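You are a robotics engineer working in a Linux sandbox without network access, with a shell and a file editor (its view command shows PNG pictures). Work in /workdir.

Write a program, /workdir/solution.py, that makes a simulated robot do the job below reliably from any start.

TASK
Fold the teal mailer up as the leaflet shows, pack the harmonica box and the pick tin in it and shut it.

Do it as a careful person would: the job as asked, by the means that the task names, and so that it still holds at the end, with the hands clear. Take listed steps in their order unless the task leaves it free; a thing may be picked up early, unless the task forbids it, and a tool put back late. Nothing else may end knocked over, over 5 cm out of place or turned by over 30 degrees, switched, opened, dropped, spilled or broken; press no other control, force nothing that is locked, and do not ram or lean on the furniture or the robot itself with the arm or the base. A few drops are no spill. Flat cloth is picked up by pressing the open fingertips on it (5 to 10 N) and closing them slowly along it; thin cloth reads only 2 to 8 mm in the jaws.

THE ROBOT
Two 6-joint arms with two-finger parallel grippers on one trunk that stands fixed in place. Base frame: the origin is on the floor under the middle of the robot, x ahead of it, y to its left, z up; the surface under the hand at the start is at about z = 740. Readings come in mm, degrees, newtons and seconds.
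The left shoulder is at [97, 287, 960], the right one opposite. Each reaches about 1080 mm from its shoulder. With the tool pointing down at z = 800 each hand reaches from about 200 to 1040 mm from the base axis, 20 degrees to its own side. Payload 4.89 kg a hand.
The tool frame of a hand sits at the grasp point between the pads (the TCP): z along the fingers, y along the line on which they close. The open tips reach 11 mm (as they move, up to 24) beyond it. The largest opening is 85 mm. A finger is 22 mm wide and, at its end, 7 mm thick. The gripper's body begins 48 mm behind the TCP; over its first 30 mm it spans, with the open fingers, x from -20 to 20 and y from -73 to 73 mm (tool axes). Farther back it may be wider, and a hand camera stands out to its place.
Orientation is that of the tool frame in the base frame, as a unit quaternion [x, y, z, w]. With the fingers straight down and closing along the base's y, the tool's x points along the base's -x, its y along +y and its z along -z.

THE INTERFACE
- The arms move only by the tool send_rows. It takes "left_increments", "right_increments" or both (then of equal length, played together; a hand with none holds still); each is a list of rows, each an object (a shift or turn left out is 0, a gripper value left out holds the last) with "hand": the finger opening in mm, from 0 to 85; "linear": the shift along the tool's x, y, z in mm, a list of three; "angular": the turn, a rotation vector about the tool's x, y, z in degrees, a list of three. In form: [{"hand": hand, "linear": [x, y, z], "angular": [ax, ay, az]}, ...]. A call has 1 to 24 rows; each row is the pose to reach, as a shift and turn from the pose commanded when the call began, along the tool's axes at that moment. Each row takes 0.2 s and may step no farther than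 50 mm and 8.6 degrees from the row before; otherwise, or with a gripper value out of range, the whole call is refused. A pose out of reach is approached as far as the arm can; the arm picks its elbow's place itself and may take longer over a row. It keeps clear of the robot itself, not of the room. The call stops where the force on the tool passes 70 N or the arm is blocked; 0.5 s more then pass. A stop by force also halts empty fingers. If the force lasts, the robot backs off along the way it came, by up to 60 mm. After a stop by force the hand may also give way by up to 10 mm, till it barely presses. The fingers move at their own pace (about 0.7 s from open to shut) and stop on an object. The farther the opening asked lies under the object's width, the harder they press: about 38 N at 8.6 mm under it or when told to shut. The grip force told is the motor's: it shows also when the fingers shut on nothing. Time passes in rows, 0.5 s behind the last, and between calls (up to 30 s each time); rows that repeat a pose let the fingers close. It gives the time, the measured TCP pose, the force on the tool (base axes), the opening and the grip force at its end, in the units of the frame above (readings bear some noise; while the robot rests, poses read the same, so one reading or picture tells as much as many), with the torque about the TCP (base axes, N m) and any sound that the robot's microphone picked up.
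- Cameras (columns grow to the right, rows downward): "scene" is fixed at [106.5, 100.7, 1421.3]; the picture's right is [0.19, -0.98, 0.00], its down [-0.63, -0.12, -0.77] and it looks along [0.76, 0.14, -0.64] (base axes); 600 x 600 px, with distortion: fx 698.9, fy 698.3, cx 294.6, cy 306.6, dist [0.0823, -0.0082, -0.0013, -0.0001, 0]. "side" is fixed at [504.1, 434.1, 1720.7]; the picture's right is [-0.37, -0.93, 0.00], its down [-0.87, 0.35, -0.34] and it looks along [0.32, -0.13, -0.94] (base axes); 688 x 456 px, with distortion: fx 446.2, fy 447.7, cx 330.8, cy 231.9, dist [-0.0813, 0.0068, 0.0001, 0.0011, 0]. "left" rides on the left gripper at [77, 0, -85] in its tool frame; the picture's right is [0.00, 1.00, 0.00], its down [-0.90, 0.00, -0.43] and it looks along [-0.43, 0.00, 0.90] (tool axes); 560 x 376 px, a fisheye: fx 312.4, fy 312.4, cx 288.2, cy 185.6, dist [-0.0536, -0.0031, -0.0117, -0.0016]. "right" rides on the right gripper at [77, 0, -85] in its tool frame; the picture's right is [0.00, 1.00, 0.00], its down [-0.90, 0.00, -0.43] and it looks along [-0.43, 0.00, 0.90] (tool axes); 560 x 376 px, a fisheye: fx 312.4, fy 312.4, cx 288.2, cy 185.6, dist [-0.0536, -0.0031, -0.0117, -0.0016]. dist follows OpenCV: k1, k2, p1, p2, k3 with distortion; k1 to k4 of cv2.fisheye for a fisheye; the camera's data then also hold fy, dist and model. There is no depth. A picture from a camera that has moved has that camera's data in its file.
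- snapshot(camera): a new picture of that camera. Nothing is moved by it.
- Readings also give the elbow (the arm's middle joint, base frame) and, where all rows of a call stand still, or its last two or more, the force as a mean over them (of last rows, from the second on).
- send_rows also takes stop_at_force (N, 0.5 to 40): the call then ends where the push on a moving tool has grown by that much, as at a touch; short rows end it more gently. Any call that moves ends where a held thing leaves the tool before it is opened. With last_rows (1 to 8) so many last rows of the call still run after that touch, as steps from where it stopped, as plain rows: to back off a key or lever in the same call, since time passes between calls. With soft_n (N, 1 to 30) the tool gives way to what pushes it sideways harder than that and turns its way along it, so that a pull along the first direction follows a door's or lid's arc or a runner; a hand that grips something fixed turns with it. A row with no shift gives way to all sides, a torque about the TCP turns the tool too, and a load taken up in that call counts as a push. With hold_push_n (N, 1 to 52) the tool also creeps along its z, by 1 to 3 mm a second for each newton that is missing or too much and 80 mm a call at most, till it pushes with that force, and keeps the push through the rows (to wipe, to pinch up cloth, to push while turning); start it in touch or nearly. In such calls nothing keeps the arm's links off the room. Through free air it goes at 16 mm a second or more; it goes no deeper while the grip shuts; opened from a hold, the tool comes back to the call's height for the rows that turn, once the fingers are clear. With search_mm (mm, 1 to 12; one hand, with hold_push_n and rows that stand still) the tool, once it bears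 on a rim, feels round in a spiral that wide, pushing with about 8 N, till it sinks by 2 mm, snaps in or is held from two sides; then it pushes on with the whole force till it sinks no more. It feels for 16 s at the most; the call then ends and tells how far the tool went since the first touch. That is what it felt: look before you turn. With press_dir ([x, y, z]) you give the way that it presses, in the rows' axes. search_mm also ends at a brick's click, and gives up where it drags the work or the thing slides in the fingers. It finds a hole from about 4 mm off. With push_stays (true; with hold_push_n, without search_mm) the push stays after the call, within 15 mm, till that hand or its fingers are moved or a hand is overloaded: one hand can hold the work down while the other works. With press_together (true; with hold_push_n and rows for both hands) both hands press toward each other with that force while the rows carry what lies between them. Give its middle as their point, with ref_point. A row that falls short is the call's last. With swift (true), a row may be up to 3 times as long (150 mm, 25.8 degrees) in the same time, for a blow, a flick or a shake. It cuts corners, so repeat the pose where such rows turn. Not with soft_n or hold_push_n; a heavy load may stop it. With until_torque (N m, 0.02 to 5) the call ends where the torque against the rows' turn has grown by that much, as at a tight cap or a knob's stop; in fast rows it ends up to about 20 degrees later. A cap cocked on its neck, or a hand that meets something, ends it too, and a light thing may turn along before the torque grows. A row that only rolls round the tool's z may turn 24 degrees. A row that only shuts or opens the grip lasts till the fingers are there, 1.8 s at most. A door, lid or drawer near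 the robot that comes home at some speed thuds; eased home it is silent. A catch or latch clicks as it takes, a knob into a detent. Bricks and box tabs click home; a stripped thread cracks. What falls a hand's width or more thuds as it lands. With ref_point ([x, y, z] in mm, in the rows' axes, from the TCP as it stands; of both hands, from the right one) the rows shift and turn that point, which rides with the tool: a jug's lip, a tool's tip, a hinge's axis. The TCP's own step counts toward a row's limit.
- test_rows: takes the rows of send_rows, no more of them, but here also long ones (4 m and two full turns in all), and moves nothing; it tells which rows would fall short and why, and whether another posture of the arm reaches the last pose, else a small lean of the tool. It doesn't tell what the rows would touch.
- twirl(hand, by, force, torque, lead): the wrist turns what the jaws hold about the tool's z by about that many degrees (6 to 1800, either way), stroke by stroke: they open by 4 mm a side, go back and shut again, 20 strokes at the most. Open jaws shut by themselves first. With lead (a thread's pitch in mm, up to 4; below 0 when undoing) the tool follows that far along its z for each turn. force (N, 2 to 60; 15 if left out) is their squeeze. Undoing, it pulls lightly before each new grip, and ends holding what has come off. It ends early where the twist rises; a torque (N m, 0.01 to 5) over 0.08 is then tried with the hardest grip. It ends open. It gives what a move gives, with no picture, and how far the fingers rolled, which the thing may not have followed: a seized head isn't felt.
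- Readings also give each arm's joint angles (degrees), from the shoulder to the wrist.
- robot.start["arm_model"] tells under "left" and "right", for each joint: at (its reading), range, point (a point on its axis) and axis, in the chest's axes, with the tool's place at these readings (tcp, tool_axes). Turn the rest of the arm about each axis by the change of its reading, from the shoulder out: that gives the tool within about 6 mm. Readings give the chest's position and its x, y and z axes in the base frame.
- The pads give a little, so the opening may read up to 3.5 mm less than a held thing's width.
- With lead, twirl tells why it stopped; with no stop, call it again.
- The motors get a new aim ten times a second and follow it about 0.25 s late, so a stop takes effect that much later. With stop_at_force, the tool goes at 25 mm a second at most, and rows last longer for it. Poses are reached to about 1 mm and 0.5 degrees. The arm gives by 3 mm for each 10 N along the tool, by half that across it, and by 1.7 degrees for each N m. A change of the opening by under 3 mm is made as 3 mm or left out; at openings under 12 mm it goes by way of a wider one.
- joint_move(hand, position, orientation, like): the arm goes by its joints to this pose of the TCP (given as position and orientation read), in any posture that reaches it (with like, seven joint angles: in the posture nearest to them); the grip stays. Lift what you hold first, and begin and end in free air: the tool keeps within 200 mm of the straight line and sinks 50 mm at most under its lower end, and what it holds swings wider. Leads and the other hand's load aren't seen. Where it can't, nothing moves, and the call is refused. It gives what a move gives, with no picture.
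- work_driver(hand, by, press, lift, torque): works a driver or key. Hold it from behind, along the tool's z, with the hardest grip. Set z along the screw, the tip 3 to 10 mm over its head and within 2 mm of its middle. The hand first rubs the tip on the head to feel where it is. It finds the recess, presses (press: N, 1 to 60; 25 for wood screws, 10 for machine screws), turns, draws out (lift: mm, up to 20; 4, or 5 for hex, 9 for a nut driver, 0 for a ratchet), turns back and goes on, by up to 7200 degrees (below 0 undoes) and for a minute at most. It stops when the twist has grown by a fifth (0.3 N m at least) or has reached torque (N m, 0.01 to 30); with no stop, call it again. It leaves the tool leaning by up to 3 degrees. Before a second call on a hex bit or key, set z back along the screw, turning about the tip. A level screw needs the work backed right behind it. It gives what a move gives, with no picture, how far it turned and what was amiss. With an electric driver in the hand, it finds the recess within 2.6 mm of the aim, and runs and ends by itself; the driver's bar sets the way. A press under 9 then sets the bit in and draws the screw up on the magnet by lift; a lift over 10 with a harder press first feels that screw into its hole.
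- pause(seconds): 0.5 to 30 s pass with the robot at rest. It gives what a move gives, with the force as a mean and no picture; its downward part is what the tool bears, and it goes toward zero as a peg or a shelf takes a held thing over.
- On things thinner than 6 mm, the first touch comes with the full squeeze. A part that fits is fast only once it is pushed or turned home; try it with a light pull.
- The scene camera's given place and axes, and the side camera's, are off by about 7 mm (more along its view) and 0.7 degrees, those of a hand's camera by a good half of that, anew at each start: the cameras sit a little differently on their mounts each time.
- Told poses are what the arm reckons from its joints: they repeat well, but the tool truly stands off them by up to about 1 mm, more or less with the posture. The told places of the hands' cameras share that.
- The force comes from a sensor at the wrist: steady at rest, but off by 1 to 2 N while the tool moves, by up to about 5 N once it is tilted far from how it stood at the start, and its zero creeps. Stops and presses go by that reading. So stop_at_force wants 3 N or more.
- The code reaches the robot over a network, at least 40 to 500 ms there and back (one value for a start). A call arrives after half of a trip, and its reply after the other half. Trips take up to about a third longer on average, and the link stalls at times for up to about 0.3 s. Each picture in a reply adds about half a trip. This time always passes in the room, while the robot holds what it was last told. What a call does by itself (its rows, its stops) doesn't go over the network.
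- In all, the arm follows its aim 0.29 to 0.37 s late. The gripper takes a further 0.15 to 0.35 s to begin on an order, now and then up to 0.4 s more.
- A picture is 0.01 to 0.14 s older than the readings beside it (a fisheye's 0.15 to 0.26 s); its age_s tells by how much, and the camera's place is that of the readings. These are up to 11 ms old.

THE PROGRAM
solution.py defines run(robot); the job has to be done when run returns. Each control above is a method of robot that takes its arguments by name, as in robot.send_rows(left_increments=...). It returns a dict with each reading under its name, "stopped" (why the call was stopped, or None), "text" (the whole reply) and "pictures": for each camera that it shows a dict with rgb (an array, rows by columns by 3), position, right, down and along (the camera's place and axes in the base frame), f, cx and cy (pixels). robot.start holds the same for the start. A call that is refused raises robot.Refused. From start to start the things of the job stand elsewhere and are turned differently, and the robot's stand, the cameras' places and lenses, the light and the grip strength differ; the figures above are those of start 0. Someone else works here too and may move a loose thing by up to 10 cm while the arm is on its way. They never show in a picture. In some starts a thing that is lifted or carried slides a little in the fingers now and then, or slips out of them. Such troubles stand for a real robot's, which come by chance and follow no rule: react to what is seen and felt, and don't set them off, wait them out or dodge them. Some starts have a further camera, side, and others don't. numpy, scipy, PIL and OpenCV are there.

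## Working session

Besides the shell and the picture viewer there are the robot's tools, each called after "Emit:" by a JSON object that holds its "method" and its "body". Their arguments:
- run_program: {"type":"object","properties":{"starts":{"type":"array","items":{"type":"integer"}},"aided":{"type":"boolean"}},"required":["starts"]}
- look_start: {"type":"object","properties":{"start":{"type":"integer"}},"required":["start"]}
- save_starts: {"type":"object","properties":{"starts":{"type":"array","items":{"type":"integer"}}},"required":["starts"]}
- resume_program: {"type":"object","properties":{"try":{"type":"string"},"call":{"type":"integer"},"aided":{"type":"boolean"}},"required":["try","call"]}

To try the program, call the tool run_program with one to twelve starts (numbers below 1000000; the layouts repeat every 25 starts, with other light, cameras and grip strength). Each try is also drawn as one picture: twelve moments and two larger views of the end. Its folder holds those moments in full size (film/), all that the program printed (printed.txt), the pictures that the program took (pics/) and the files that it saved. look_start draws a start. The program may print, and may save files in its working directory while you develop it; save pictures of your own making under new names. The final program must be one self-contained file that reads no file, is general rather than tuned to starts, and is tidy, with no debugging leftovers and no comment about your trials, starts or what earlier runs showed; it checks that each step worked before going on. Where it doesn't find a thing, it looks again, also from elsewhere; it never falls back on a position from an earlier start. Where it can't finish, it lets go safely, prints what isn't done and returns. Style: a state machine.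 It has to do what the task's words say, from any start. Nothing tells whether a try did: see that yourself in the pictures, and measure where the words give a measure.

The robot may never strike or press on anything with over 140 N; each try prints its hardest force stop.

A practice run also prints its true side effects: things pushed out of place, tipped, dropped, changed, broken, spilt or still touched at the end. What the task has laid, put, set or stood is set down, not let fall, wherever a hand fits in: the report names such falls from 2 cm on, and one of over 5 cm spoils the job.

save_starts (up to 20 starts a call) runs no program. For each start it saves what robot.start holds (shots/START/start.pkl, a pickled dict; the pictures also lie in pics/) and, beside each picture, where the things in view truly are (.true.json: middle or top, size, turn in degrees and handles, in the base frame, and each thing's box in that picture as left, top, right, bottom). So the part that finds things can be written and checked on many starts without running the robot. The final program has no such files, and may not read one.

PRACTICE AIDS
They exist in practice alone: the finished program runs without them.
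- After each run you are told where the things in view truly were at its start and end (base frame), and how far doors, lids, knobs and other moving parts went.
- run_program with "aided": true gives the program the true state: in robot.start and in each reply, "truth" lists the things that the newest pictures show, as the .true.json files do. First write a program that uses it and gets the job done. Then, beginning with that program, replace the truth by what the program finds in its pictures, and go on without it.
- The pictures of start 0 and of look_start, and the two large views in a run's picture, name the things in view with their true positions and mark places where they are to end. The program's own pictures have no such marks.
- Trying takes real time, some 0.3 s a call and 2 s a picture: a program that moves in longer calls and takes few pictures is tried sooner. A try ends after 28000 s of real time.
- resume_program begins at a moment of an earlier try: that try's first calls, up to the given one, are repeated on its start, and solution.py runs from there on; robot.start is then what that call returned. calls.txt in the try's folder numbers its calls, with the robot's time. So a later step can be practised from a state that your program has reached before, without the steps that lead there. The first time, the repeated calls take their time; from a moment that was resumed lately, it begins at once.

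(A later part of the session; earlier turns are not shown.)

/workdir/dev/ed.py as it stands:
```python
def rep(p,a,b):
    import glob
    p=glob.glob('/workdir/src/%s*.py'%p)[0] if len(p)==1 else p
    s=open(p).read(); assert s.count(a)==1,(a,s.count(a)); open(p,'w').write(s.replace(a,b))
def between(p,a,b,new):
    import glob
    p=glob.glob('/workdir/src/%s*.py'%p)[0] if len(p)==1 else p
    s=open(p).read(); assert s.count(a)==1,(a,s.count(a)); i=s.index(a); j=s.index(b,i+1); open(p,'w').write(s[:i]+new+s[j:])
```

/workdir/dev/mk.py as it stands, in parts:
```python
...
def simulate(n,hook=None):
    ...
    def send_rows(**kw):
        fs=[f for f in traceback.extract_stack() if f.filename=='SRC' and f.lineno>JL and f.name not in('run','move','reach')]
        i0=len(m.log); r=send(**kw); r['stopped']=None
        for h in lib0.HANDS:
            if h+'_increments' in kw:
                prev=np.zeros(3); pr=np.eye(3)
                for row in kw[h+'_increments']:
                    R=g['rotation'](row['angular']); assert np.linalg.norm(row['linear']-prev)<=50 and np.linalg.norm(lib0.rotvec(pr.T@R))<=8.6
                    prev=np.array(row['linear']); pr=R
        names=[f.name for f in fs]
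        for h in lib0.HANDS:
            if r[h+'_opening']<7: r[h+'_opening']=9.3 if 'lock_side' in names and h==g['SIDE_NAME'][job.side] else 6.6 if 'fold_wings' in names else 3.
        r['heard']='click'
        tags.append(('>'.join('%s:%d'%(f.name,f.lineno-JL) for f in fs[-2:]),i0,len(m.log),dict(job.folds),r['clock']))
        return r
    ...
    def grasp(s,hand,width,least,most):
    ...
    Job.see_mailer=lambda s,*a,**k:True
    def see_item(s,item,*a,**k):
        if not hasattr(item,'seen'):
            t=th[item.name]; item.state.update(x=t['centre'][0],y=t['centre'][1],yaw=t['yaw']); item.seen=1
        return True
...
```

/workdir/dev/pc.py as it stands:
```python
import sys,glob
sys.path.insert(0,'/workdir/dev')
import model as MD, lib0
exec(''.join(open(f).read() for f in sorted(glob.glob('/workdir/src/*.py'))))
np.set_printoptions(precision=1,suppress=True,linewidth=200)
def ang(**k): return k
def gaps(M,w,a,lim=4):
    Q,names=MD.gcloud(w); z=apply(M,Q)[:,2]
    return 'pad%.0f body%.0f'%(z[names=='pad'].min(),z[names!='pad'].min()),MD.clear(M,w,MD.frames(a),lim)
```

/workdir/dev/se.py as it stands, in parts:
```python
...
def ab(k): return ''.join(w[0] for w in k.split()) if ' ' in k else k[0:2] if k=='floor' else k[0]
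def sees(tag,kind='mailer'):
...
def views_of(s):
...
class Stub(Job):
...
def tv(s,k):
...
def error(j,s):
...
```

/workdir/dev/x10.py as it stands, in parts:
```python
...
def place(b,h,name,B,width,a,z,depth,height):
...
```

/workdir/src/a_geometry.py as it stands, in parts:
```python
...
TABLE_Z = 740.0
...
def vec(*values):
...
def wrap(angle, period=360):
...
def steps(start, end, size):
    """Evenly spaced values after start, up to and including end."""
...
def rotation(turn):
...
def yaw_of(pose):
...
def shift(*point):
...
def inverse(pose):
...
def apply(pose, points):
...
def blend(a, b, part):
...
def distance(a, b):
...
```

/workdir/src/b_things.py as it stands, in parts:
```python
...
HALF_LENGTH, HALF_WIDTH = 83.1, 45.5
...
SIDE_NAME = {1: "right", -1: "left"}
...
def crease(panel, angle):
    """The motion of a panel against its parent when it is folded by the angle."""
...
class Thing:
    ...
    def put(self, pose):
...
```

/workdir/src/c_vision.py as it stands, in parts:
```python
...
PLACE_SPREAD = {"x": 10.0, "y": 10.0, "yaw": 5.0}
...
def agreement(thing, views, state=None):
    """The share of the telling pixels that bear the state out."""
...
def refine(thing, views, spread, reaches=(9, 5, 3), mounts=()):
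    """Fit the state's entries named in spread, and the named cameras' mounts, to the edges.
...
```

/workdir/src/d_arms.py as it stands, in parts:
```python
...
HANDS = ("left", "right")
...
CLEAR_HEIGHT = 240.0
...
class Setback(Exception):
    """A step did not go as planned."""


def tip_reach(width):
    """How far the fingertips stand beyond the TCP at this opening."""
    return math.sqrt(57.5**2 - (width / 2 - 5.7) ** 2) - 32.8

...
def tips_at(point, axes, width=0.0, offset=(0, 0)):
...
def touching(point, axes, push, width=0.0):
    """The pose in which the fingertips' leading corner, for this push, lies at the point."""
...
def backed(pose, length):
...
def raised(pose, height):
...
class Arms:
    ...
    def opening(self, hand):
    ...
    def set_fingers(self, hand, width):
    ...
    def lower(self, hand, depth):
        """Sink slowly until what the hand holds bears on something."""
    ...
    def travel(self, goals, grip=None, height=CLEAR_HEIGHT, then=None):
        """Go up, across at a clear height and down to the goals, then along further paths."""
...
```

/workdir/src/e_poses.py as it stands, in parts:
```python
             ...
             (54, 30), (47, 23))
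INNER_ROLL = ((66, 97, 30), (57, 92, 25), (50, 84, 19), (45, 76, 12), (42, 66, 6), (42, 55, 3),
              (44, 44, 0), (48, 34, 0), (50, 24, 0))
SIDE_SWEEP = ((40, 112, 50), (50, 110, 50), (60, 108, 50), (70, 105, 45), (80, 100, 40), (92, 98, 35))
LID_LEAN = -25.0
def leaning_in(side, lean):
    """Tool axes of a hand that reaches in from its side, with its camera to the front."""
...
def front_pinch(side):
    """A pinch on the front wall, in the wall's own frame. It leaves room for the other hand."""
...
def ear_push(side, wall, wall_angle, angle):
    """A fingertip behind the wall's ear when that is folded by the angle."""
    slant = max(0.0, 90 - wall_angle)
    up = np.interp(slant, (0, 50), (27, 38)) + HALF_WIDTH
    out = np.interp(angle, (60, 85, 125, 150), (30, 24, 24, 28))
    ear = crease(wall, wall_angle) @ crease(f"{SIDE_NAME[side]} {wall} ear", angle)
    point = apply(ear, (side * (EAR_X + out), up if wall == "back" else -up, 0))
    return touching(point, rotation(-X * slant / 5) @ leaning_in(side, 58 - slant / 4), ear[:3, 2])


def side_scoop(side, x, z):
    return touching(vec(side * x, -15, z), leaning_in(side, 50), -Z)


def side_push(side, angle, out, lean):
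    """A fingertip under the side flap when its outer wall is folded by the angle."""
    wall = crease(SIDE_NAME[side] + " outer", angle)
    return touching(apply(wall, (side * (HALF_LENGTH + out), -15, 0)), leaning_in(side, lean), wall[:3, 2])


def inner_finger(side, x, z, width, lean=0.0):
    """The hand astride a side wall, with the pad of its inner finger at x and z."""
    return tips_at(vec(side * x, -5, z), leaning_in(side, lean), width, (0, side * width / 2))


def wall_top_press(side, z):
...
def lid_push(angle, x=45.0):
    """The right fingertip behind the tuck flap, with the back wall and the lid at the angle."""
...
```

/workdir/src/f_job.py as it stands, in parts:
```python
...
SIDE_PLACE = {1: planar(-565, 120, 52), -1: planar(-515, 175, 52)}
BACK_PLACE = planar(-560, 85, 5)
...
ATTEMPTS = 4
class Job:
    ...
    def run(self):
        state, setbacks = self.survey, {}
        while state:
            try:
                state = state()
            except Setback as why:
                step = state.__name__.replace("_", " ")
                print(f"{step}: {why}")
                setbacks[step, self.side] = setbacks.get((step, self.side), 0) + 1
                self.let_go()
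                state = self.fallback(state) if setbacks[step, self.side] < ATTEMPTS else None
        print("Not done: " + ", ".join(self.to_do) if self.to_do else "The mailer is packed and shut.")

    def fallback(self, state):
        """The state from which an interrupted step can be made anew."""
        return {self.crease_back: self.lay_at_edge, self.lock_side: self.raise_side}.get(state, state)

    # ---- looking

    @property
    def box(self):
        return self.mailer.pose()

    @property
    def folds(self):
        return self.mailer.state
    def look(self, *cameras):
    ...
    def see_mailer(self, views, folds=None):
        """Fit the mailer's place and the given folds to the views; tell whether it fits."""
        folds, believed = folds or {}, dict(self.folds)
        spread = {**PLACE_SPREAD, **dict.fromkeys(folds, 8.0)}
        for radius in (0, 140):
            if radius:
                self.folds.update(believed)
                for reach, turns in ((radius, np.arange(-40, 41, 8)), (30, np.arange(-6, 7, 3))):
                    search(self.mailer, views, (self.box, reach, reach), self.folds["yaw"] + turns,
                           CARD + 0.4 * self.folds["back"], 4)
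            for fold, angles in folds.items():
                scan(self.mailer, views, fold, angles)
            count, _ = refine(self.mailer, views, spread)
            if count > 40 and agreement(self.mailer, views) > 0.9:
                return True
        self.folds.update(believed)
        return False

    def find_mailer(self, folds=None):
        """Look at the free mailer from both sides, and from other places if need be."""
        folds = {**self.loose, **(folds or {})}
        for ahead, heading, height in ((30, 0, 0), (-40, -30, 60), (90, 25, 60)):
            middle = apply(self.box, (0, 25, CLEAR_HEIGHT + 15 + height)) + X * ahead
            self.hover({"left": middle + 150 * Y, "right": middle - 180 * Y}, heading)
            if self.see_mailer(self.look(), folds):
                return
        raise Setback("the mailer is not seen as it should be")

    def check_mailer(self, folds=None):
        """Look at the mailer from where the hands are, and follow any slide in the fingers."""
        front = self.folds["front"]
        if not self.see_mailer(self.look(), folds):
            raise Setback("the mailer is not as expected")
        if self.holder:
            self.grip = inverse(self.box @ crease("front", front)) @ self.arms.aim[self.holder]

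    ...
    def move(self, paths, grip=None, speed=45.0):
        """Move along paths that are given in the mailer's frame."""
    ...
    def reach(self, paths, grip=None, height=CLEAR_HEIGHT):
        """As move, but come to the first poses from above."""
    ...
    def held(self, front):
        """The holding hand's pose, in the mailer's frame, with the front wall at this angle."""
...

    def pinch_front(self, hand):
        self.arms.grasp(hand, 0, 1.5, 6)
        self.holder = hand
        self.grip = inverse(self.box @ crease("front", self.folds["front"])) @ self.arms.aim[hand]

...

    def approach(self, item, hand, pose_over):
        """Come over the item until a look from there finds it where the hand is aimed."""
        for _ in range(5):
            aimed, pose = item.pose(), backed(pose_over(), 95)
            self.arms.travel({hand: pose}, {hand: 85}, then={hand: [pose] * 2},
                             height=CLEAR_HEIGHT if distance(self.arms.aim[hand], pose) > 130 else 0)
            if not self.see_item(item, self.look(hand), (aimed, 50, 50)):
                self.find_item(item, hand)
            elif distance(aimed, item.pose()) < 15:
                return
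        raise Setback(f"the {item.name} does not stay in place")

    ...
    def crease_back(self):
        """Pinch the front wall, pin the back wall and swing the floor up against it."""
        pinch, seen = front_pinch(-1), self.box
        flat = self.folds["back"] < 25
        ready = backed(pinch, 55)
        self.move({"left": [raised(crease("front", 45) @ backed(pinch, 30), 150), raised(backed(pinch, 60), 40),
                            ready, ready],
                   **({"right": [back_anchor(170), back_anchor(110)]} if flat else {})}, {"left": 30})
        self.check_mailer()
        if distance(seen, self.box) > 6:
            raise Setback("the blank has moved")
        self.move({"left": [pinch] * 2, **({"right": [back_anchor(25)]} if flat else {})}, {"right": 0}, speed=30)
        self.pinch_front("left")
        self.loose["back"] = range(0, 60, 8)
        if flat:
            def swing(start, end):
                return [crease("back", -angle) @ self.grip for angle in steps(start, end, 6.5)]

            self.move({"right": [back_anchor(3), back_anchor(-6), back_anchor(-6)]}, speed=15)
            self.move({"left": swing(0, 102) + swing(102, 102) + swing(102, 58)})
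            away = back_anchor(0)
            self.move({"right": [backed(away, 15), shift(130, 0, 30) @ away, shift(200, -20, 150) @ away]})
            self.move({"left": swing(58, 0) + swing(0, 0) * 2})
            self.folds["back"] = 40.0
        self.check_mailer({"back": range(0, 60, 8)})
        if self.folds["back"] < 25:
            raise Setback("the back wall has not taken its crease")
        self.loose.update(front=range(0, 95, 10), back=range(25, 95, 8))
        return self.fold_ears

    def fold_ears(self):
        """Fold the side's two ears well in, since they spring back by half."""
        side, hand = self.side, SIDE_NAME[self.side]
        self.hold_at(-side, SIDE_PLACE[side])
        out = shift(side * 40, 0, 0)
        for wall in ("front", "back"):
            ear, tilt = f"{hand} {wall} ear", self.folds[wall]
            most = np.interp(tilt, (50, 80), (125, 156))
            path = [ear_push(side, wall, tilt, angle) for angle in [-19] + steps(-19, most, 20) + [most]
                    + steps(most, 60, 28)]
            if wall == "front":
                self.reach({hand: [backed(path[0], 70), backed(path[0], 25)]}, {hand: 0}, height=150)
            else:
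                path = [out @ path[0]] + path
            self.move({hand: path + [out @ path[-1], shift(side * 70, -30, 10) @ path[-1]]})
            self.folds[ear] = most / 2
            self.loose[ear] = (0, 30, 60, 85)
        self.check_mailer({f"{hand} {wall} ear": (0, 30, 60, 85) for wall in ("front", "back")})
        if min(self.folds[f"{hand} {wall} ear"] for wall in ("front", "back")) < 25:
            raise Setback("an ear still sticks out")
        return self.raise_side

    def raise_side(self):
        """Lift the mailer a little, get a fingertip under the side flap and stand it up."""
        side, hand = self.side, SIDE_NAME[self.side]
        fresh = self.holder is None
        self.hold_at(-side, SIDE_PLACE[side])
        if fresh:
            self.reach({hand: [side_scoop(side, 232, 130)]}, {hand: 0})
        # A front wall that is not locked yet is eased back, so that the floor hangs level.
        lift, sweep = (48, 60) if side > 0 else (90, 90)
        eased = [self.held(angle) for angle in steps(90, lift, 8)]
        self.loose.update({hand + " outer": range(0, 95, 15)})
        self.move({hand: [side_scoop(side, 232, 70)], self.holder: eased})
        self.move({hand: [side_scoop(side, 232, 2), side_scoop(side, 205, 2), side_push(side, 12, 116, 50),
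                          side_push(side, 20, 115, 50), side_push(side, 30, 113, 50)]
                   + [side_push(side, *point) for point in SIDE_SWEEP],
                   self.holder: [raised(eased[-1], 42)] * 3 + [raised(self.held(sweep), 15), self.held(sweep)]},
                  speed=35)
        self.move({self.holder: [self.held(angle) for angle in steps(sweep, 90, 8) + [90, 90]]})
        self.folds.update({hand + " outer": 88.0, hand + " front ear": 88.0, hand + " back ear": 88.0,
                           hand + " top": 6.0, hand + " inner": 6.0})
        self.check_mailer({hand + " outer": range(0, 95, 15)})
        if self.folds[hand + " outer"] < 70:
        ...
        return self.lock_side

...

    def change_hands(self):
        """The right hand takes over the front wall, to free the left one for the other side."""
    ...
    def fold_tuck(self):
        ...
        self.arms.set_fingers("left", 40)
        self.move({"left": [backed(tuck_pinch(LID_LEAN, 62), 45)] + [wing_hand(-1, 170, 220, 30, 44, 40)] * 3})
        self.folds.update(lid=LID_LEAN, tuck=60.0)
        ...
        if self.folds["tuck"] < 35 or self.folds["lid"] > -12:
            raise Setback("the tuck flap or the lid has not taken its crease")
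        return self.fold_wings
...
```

View /workdir/tmp/a.png

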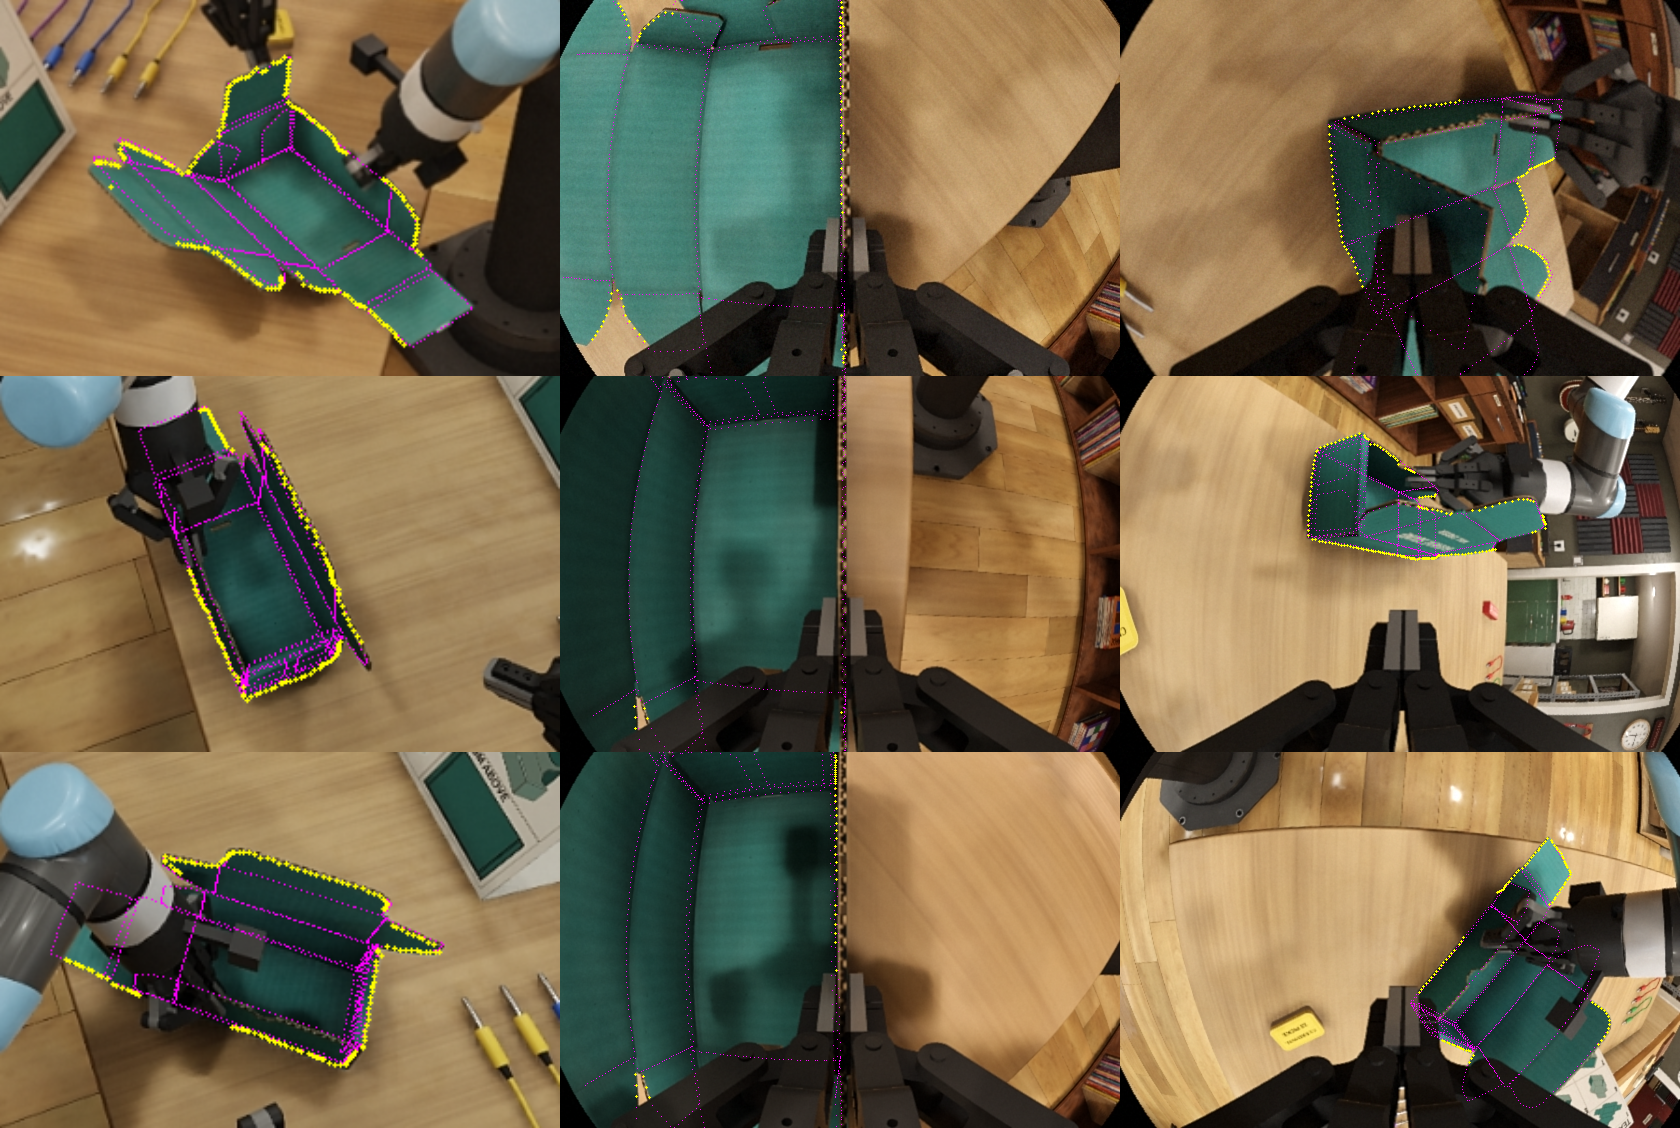

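```bash
cd /workdir; python3 - <<'E'
exec(open('/workdir/dev/ed.py').read())
rep('d','''    """A step did not go as planned."""
''','''    """A step did not go as planned."""


class Flaw(Setback):
    """A fold has not come out as it should, but the mailer is still held as believed."""
''')
between('e','INNER_ROLL =','SIDE_SWEEP','''INNER_ROLL = ((72, 80, 33), (67, 76, 28), (63, 70, 21), (61, 64, 15), (60, 58, 10), (59, 50, 6), (58, 40, 3),
              (56, 30, 0), (55.5, 20, 0))
''')
between('e','SIDE_SWEEP =','LID_LEAN','''SIDE_SWEEP = ((12, 116, 50), (20, 115, 50), (30, 113, 50), (40, 112, 50), (50, 110, 50), (60, 106, 50),
              (70, 100, 45), (80, 92, 40), (91, 84, 36))
''')
between('e','    return touching(point, rotation(-X * slant / 5)','def side_scoop','''    swerve = rotation(Z * side * angle * (0.06 if wall == "front" else -0.06))
    return touching(point, swerve @ rotation(-X * slant / 5) @ leaning_in(side, 58 - slant / 4), ear[:3, 2])


''')
between('e','def side_push','def inner_finger','''def side_push(side, angle, out, lean, bend=0.0):
    """A fingertip under the side flap, with its outer wall at the angle and the rest bent on."""
    flap = crease(SIDE_NAME[side] + " outer", angle) @ crease(SIDE_NAME[side] + " top", bend)
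    return touching(apply(flap, (side * (HALF_LENGTH + out), -15, 0)), leaning_in(side, lean), flap[:3, 2])


''')
between('f','                self.let_go()\n','    # ---- looking','''                again = setbacks[step, self.side] < ATTEMPTS
                self.let_go(keep=self.holder if again and isinstance(why, Flaw) else None)
                state = self.fallback(state) if again else None
        print("Not done: " + ", ".join(self.to_do) if self.to_do else "The mailer is packed and shut.")

    def fallback(self, state):
        """The state from which an interrupted step can be made anew."""
        if state in (self.raise_side, self.roll_side, self.press_tab):
            return self.review_side
        return self.lay_at_edge if state == self.crease_back else state

''')
rep('f','''        spread = {**PLACE_SPREAD, **dict.fromkeys(folds, 8.0)}
''','')
rep('f','''            count, _ = refine(self.mailer, views, spread)
''','''            free = [fold for fold in folds if fold != "floor" or self.folds[fold]]
            count, _ = refine(self.mailer, views, {**PLACE_SPREAD, **dict.fromkeys(free, 8.0)})
''')
rep('f','''        folds = {**self.loose, **(folds or {})}
''','''        tipping = {"floor": (0, self.folds["back"])} if 20 < self.folds["back"] < 60 else {}
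        folds = {**tipping, **self.loose, **(folds or {})}
''')
between('f','        front = self.folds["front"]\n','    def see_item','''        believed = self.box
        if not self.see_mailer(self.look(), folds):
            raise Setback("the mailer is not as expected")
        if self.holder:
            # The pinch places the mailer better than the pictures do, except along the wall.
            off = inverse(believed) @ self.box
            if abs(off[1, 3]) > 8 or abs(yaw_of(off)) > 4:
                raise Setback("the mailer has shifted in the fingers")
            slide = off[0, 3] if abs(off[0, 3]) > 3.5 else 0.0
            self.mailer.put(believed @ shift(slide, 0, 0))
            self.grip = shift(-slide, 0, 0) @ self.grip

''')
between('f','    def pinch_front','    def approach','''    def front_frame(self):
        return crease("back", -self.folds["floor"]) @ crease("front", self.folds["front"])

    def pinch_front(self, hand):
        self.arms.grasp(hand, 0, 1.5, 6)
        self.holder = hand
        self.grip = inverse(self.box @ self.front_frame()) @ self.arms.aim[hand]

    def hold_at(self, side, place):
        """Have this side's hand hold the front wall upright, with the mailer at the place."""
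        hand = SIDE_NAME[side]
        if self.holder != hand:
            self.find_mailer()
            pinch = self.front_frame() @ front_pinch(side)
            self.reach({hand: [backed(pinch, 70), pinch, pinch]}, {hand: 36})
            self.pinch_front(hand)
        start, goal = self.box, self.table @ place
        floor, front = self.folds["floor"], self.folds["front"]
        path = [start @ crease("back", (part - 1) * floor) @ self.held(front + part * (90 - front))
                for part in steps(0, 1, 7 / max(7, floor, 90 - front))]
        if len(path) > 1 or distance(start, goal) > 15 or abs(wrap(yaw_of(goal) - yaw_of(start))) > 4:
            path += [blend(start, goal, part) @ self.held(90) for part in steps(0, 1, 0.12) + [1, 1]]
            self.mailer.put(goal)
            self.folds.update(floor=0.0, front=90.0)
            self.arms.move({hand: path}, speed=25)
            self.check_mailer({"back": range(25, 95, 8)})

    def let_go(self, keep):
        """Set down what is carried, open the fingers and draw the hands away, but for one to keep."""
        arms, hands = self.arms, [hand for hand in HANDS if hand != keep]
        for hand in hands:
            try:
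                if self.load is not None and hand in arms.holds:
                    arms.travel({hand: raised(self.load, 6)}, height=0)
                    arms.lower(hand, 12)
                if arms.opening(hand) > 1.5:
                    arms.set_fingers(hand, min(85, arms.opening(hand) + 20))
            except Setback as why:
                print(f"letting go: {why}")
        self.holder, self.load = keep, None
        for hand in hands:
            try:
                away = backed(arms.aim[hand], 80 if arms.aim[hand][2, 3] < TABLE_Z + CLEAR_HEIGHT else 0)
                arms.move({hand: [away, raised(away, max(0, TABLE_Z + CLEAR_HEIGHT - away[2, 3]))]}, speed=30)
            except Setback as why:
                print(f"drawing back: {why}")

''')
rep('f','''        pinch, seen = front_pinch(-1), self.box
''','''        pinch, seen = self.front_frame() @ front_pinch(-1), self.box
''')
rep('f','''            self.folds["back"] = 40.0
''','''            self.folds.update(back=40.0)
''')
between('f','    def fold_ears','    def change_hands','''    def fold_ears(self):
        """Fold the side's two ears far in, since they spring back by half."""
        side, hand = self.side, SIDE_NAME[self.side]
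        self.hold_at(-side, SIDE_PLACE[side])
        out, ears = shift(side * 40, 0, 0), {}
        for wall in ("front", "back"):
            tilt = self.folds[wall]
            most = np.interp(tilt, (50, 80), (135, 172))
            path = [ear_push(side, wall, tilt, angle)
                    for angle in [-19] + steps(-19, most, 22) + [most] * 5 + steps(most, 65, 28)]
            if wall == "front":
                self.reach({hand: [backed(path[0], 70), backed(path[0], 25)]}, {hand: 0}, height=150)
            else:
                path = [out @ path[0]] + path
            self.move({hand: path + [out @ path[-1], shift(side * 70, -30, 10) @ path[-1]]})
            self.folds[f"{hand} {wall} ear"] = most / 2
            ears[f"{hand} {wall} ear"] = (0, most / 2)
        self.loose.update(ears)
        self.check_mailer(ears)
        if min(self.folds[ear] for ear in ears) < 20:
            raise Flaw("an ear still sticks out")
        return self.raise_side

    def raise_side(self):
        """Get a fingertip under the side flap, lifting the mailer for it if need be; stand it up."""
        side, hand = self.side, SIDE_NAME[self.side]
        outer, bend = self.folds[hand + " outer"], self.folds[hand + " top"] + self.folds[hand + " inner"]
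        self.loose.update({f"{hand} {part}": range(0, 105, 12) for part in ("outer", "top", "inner")})
        if outer > 30:
            path = [side_push(side, angle, 50, 45) for angle in steps(outer - 30, 91, 12)]
            self.reach({hand: [shift(side * 60, 0, 0) @ path[0]] + path + path[-1:]}, {hand: 0})
        else:
            # A front wall that is not locked yet is eased back, so that the floor hangs level.
            lift, sweep = (48, 60) if side > 0 else (90, 90)
            eased = [self.held(angle) for angle in steps(90, lift, 8)]
            push = [side_push(side, *point, np.clip(bend, 0, 40)) for point in SIDE_SWEEP]
            self.move({hand: [side_scoop(side, 232, 70)], self.holder: eased}, {hand: 0})
            self.move({hand: [side_scoop(side, 232, 2), side_scoop(side, 203, 2)] + push,
                       self.holder: [raised(eased[-1], 42)] * 3 + [raised(self.held(sweep), 15), self.held(sweep)]},
                      speed=30)
            self.move({self.holder: [self.held(angle) for angle in steps(sweep, 90, 8) + [90, 90]]})
        self.folds.update({f"{hand} {part}": 88.0 for part in ("outer", "front ear", "back ear")})
        self.check_mailer({f"{hand} {part}": range(0, 105, 12) for part in ("outer", "top")})
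        if self.folds[hand + " outer"] < 70:
            raise Flaw("the side wall is not up")
        return self.roll_side

    def roll_side(self):
        """Roll the inner wall over the ears, close to its creases, and squeeze it upright."""
        side, hand = self.side, SIDE_NAME[self.side]
        curled = self.folds[hand + " top"] + self.folds[hand + " inner"] > 70
        behind = tips_at(vec(side * 89.5, -5, 63 if curled else 73), leaning_in(side, 38))
        self.move({hand: [behind] * 2})
        self.arms.set_fingers(hand, 30)
        self.move({hand: [inner_finger(side, x, z, 30, lean) for x, z, lean in INNER_ROLL]})
        self.folds.update({hand + " top": 80.0, hand + " inner": 100.0})
        self.move({hand: [inner_finger(side, 67.5, 20, 18)] * 3}, {hand: 18})
        self.move({hand: [inner_finger(side, 75, 20, 10)] * 2}, {hand: 10})
        self.arms.set_fingers(hand, 5)
        if not 7 < self.arms.opening(hand) < 13:
            raise Flaw(f"the doubled wall reads {self.arms.opening(hand):.1f} mm")
        self.arms.set_fingers(hand, 20)
        self.move({hand: [inner_finger(side, 70, 80, 20)]})
        return self.press_tab

    def press_tab(self):
        """Press on the doubled wall until its tab has clicked into the floor."""
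        side, hand = self.side, SIDE_NAME[self.side]
        self.reach({hand: [wall_top_press(side, 74)] * 2}, {hand: 0}, height=0)
        for z in (55, 51, 47):
            self.move({hand: [wall_top_press(side, z)] * 3 + [wall_top_press(side, 75)]}, speed=12)
            if self.arms.clicked:
                break
        self.move({hand: [wall_top_press(side, 120)] + [shift(side * 110, 0, 0) @ wall_top_press(side, 170)] * 3})
        self.folds.update({hand + " outer": 90.0, hand + " top": 84.0, hand + " inner": 96.0})
        self.check_mailer({hand + " outer": range(0, 105, 12)})
        if self.folds[hand + " outer"] < (70 if self.arms.clicked else 84):
            raise Flaw("the tab has not caught")
        self.folds[hand + " outer"], self.arms.clicked = 90.0, False
        self.loose = {"back": range(25, 95, 8), "front": (45, 70, 90)} if side > 0 else {}
        return self.raise_back if side > 0 else self.fold_tuck

    def review_side(self):
        """See how far the side has got after a setback."""
        side, hand = self.side, SIDE_NAME[self.side]
        self.hold_at(-side, SIDE_PLACE[side])
        self.reach({hand: [side_scoop(side, 215, 110)] * 3}, {hand: 0})
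        self.check_mailer({fold: angles for fold, angles in self.loose.items() if fold.startswith(hand)})
        outer = self.folds[hand + " outer"]
        if outer > 78:
            self.reach({hand: [wall_top_press(side, 130)]}, height=150)
            return self.press_tab
        return self.raise_side if outer > 30 else self.fold_ears

    def raise_back(self):
        """Push the back wall upright; its ear slides into the locked side and stays there."""
        self.hold_at(-1, BACK_PLACE)
        start = self.folds["back"]
        self.reach({"right": [lid_push(start - 14, 170), lid_push(start - 10)]}, {"right": 0}, height=150)
        self.move({"right": [lid_push(angle) for angle in steps(start - 10, 96, 10) + [96, 96, 85, 72]]
                   + [lid_push(72, 170)] * 3}, speed=28)
        self.folds["back"] = 88.0
        self.check_mailer({"back": range(40, 95, 8), "lid": (0,), "tuck": (0,)})
        if self.folds["back"] < 80:
            raise Flaw("the back wall does not stay up")
        return self.change_hands

''')
rep('f','raise Setback("the tuck flap or the lid has not','raise Flaw("the tuck flap or the lid has not')
rep('dev/mk.py',"'lock_side' in names","'roll_side' in names")
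E
cat > tmp/p1.py <<'E'
exec(open('/workdir/dev/pc.py').read())
for wall,k in (('front','fearL'),('back','bearL')):
    for a in (-19,0,60,110,150,172):
        print(wall,a,*gaps(ear_push(-1,wall,88 if wall=='back' else 90,a),0,{'back':88,'front':90,'lid':2,'fearL':85,k:max(a,0)}))
for a in (-19,0,60,110,135):
    print('R',a,*gaps(ear_push(1,'back',40,a),0,{'back':40,'front':90,'fearR':85,'bearR':max(a,0)}))
E
python3 tmp/p1.py; python3 dev/mk.py 2
cat > tmp/s3.py <<'E'
exec(open('/workdir/dev/se.py').read())
for tag in sys.argv[1].split(','):
    for s in sees(tag):
        if 'find_m' not in s['where'] or 'lay_at' in s['where']: continue
        V=views_of(s); j=Stub(s['before']); folds={**({'floor':(0,j.folds['back'])} if 20<j.folds['back']<60 else {}),**s['folds']}
        t=time.time(); ok=j.see_mailer(V,folds)
        print(tag,s['pics'][0],ok,'%.2f'%agreement(j.mailer,V),error(j,s),' '.join('%s=%.0f/%s'%(ab(k),j.folds[k],tv(s,k)) for k in folds),'%.1fs'%(time.time()-t))
E
python3 tmp/s3.py 024_17,024_21
```

```text
front -19 pad28 body25 {}
front 0 pad22 body19 {'fearL': (0.0, 'pad')}
front 60 pad16 body13 {'fearL': (-0.0, 'pad')}
front 110 pad16 body13 {'fearL': (-0.0, 'pad')}
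front 150 pad16 body13 {'fearL': (0.0, 'pad')}
front 172 pad16 body13 {'front': (3.9, 'pad'), 'fearL': (-0.0, 'pad')}
back -19 pad28 body26 {}
back 0 pad22 body19 {'bearL': (-0.4, 'pad')}
back 60 pad18 body15 {'bearL': (-0.0, 'pad')}
back 110 pad18 body16 {'bearL': (-0.0, 'pad')}
back 150 pad18 body15 {'bearL': (0.0, 'pad')}
back 172 pad17 body15 {'back': (3.9, 'pad'), 'bearL': (0.0, 'pad')}
R -19 pad4 body20 {'bearR': (3.8, 'pad')}
R 0 pad11 body27 {'bearR': (-1.5, 'pad')}
R 60 pad32 body47 {'bearR': (-0.0, 'pad')}
R 110 pad34 body50 {'bearR': (-0.0, 'pad')}
R 135 pad31 body47 {'bearR': (0.0, 'pad')}
The mailer is packed and shut.
start 2 edge 164 clock 307 calls 116
fold_ears:351                              t 86 n22 h 121 right LEAF 10
024_17 087_scene True 0.97 [-0.4  1.1 -0.2] fl=0/0 b=36/36 f=53/53 rfe=81/74 rbe=47/49 ro=55/41 rt=63/41 ri=9/58 1.0s
024_17 108_scene True 0.99 [0.3 0.9 0.3] fl=38/38 b=38/37 f=55/53 rfe=88/74 rbe=32/48 ro=43/42 rt=81/41 ri=13/58 0.8s
024_17 112_scene True 1.00 [-0.1  0.7  0.1] fl=38/38 b=38/37 f=53/53 rfe=87/74 rbe=33/48 ro=42/42 rt=76/41 ri=21/58 0.8s
024_17 116_scene True 0.98 [0.1 0.9 0.3] fl=37/38 b=37/37 f=56/53 rfe=88/74 rbe=29/48 ro=92/42 rt=7/41 ri=7/58 0.7s
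024_21 079_scene True 0.99 [1.5 0.6 0.5] fl=35/35 b=35/36 f=58/69 rfe=87/89 rbe=71/89 ro=88/89 rt=61/79 ri=12/100 0.7s
024_21 083_scene True 1.00 [1.  0.5 0.5] fl=36/35 b=36/36 f=46/69 rfe=88/89 rbe=86/89 ro=89/89 rt=67/79 ri=12/100 1.2s
024_21 087_scene True 1.00 [1.3 0.7 0.4] fl=35/35 b=35/36 f=61/69 rfe=89/89 rbe=67/89 ro=87/89 rt=33/79 ri=7/100 1.2s
024_21 097_scene True 0.97 [ 1.2  0.9 -0.4] b=35/35 f=69/69 rfe=90/89 rbe=89/89 ro=88/89 rt=31/79 ri=12/100 1.8s
024_21 162_scene True 0.98 [ 1.6 -0.9 -0.7] b=88/87 lfe=88/74 lbe=65/70 lo=9/1 0.5s
```

```bash
cd /workdir; ls; wc -l src/*
```

```text
dev
pics
runs
shots
solution.py
src
start0
tmp
   84 src/a_geometry.py
  125 src/b_things.py
  221 src/c_vision.py
  171 src/d_arms.py
  101 src/e_poses.py
  596 src/f_job.py
 1298 total
```

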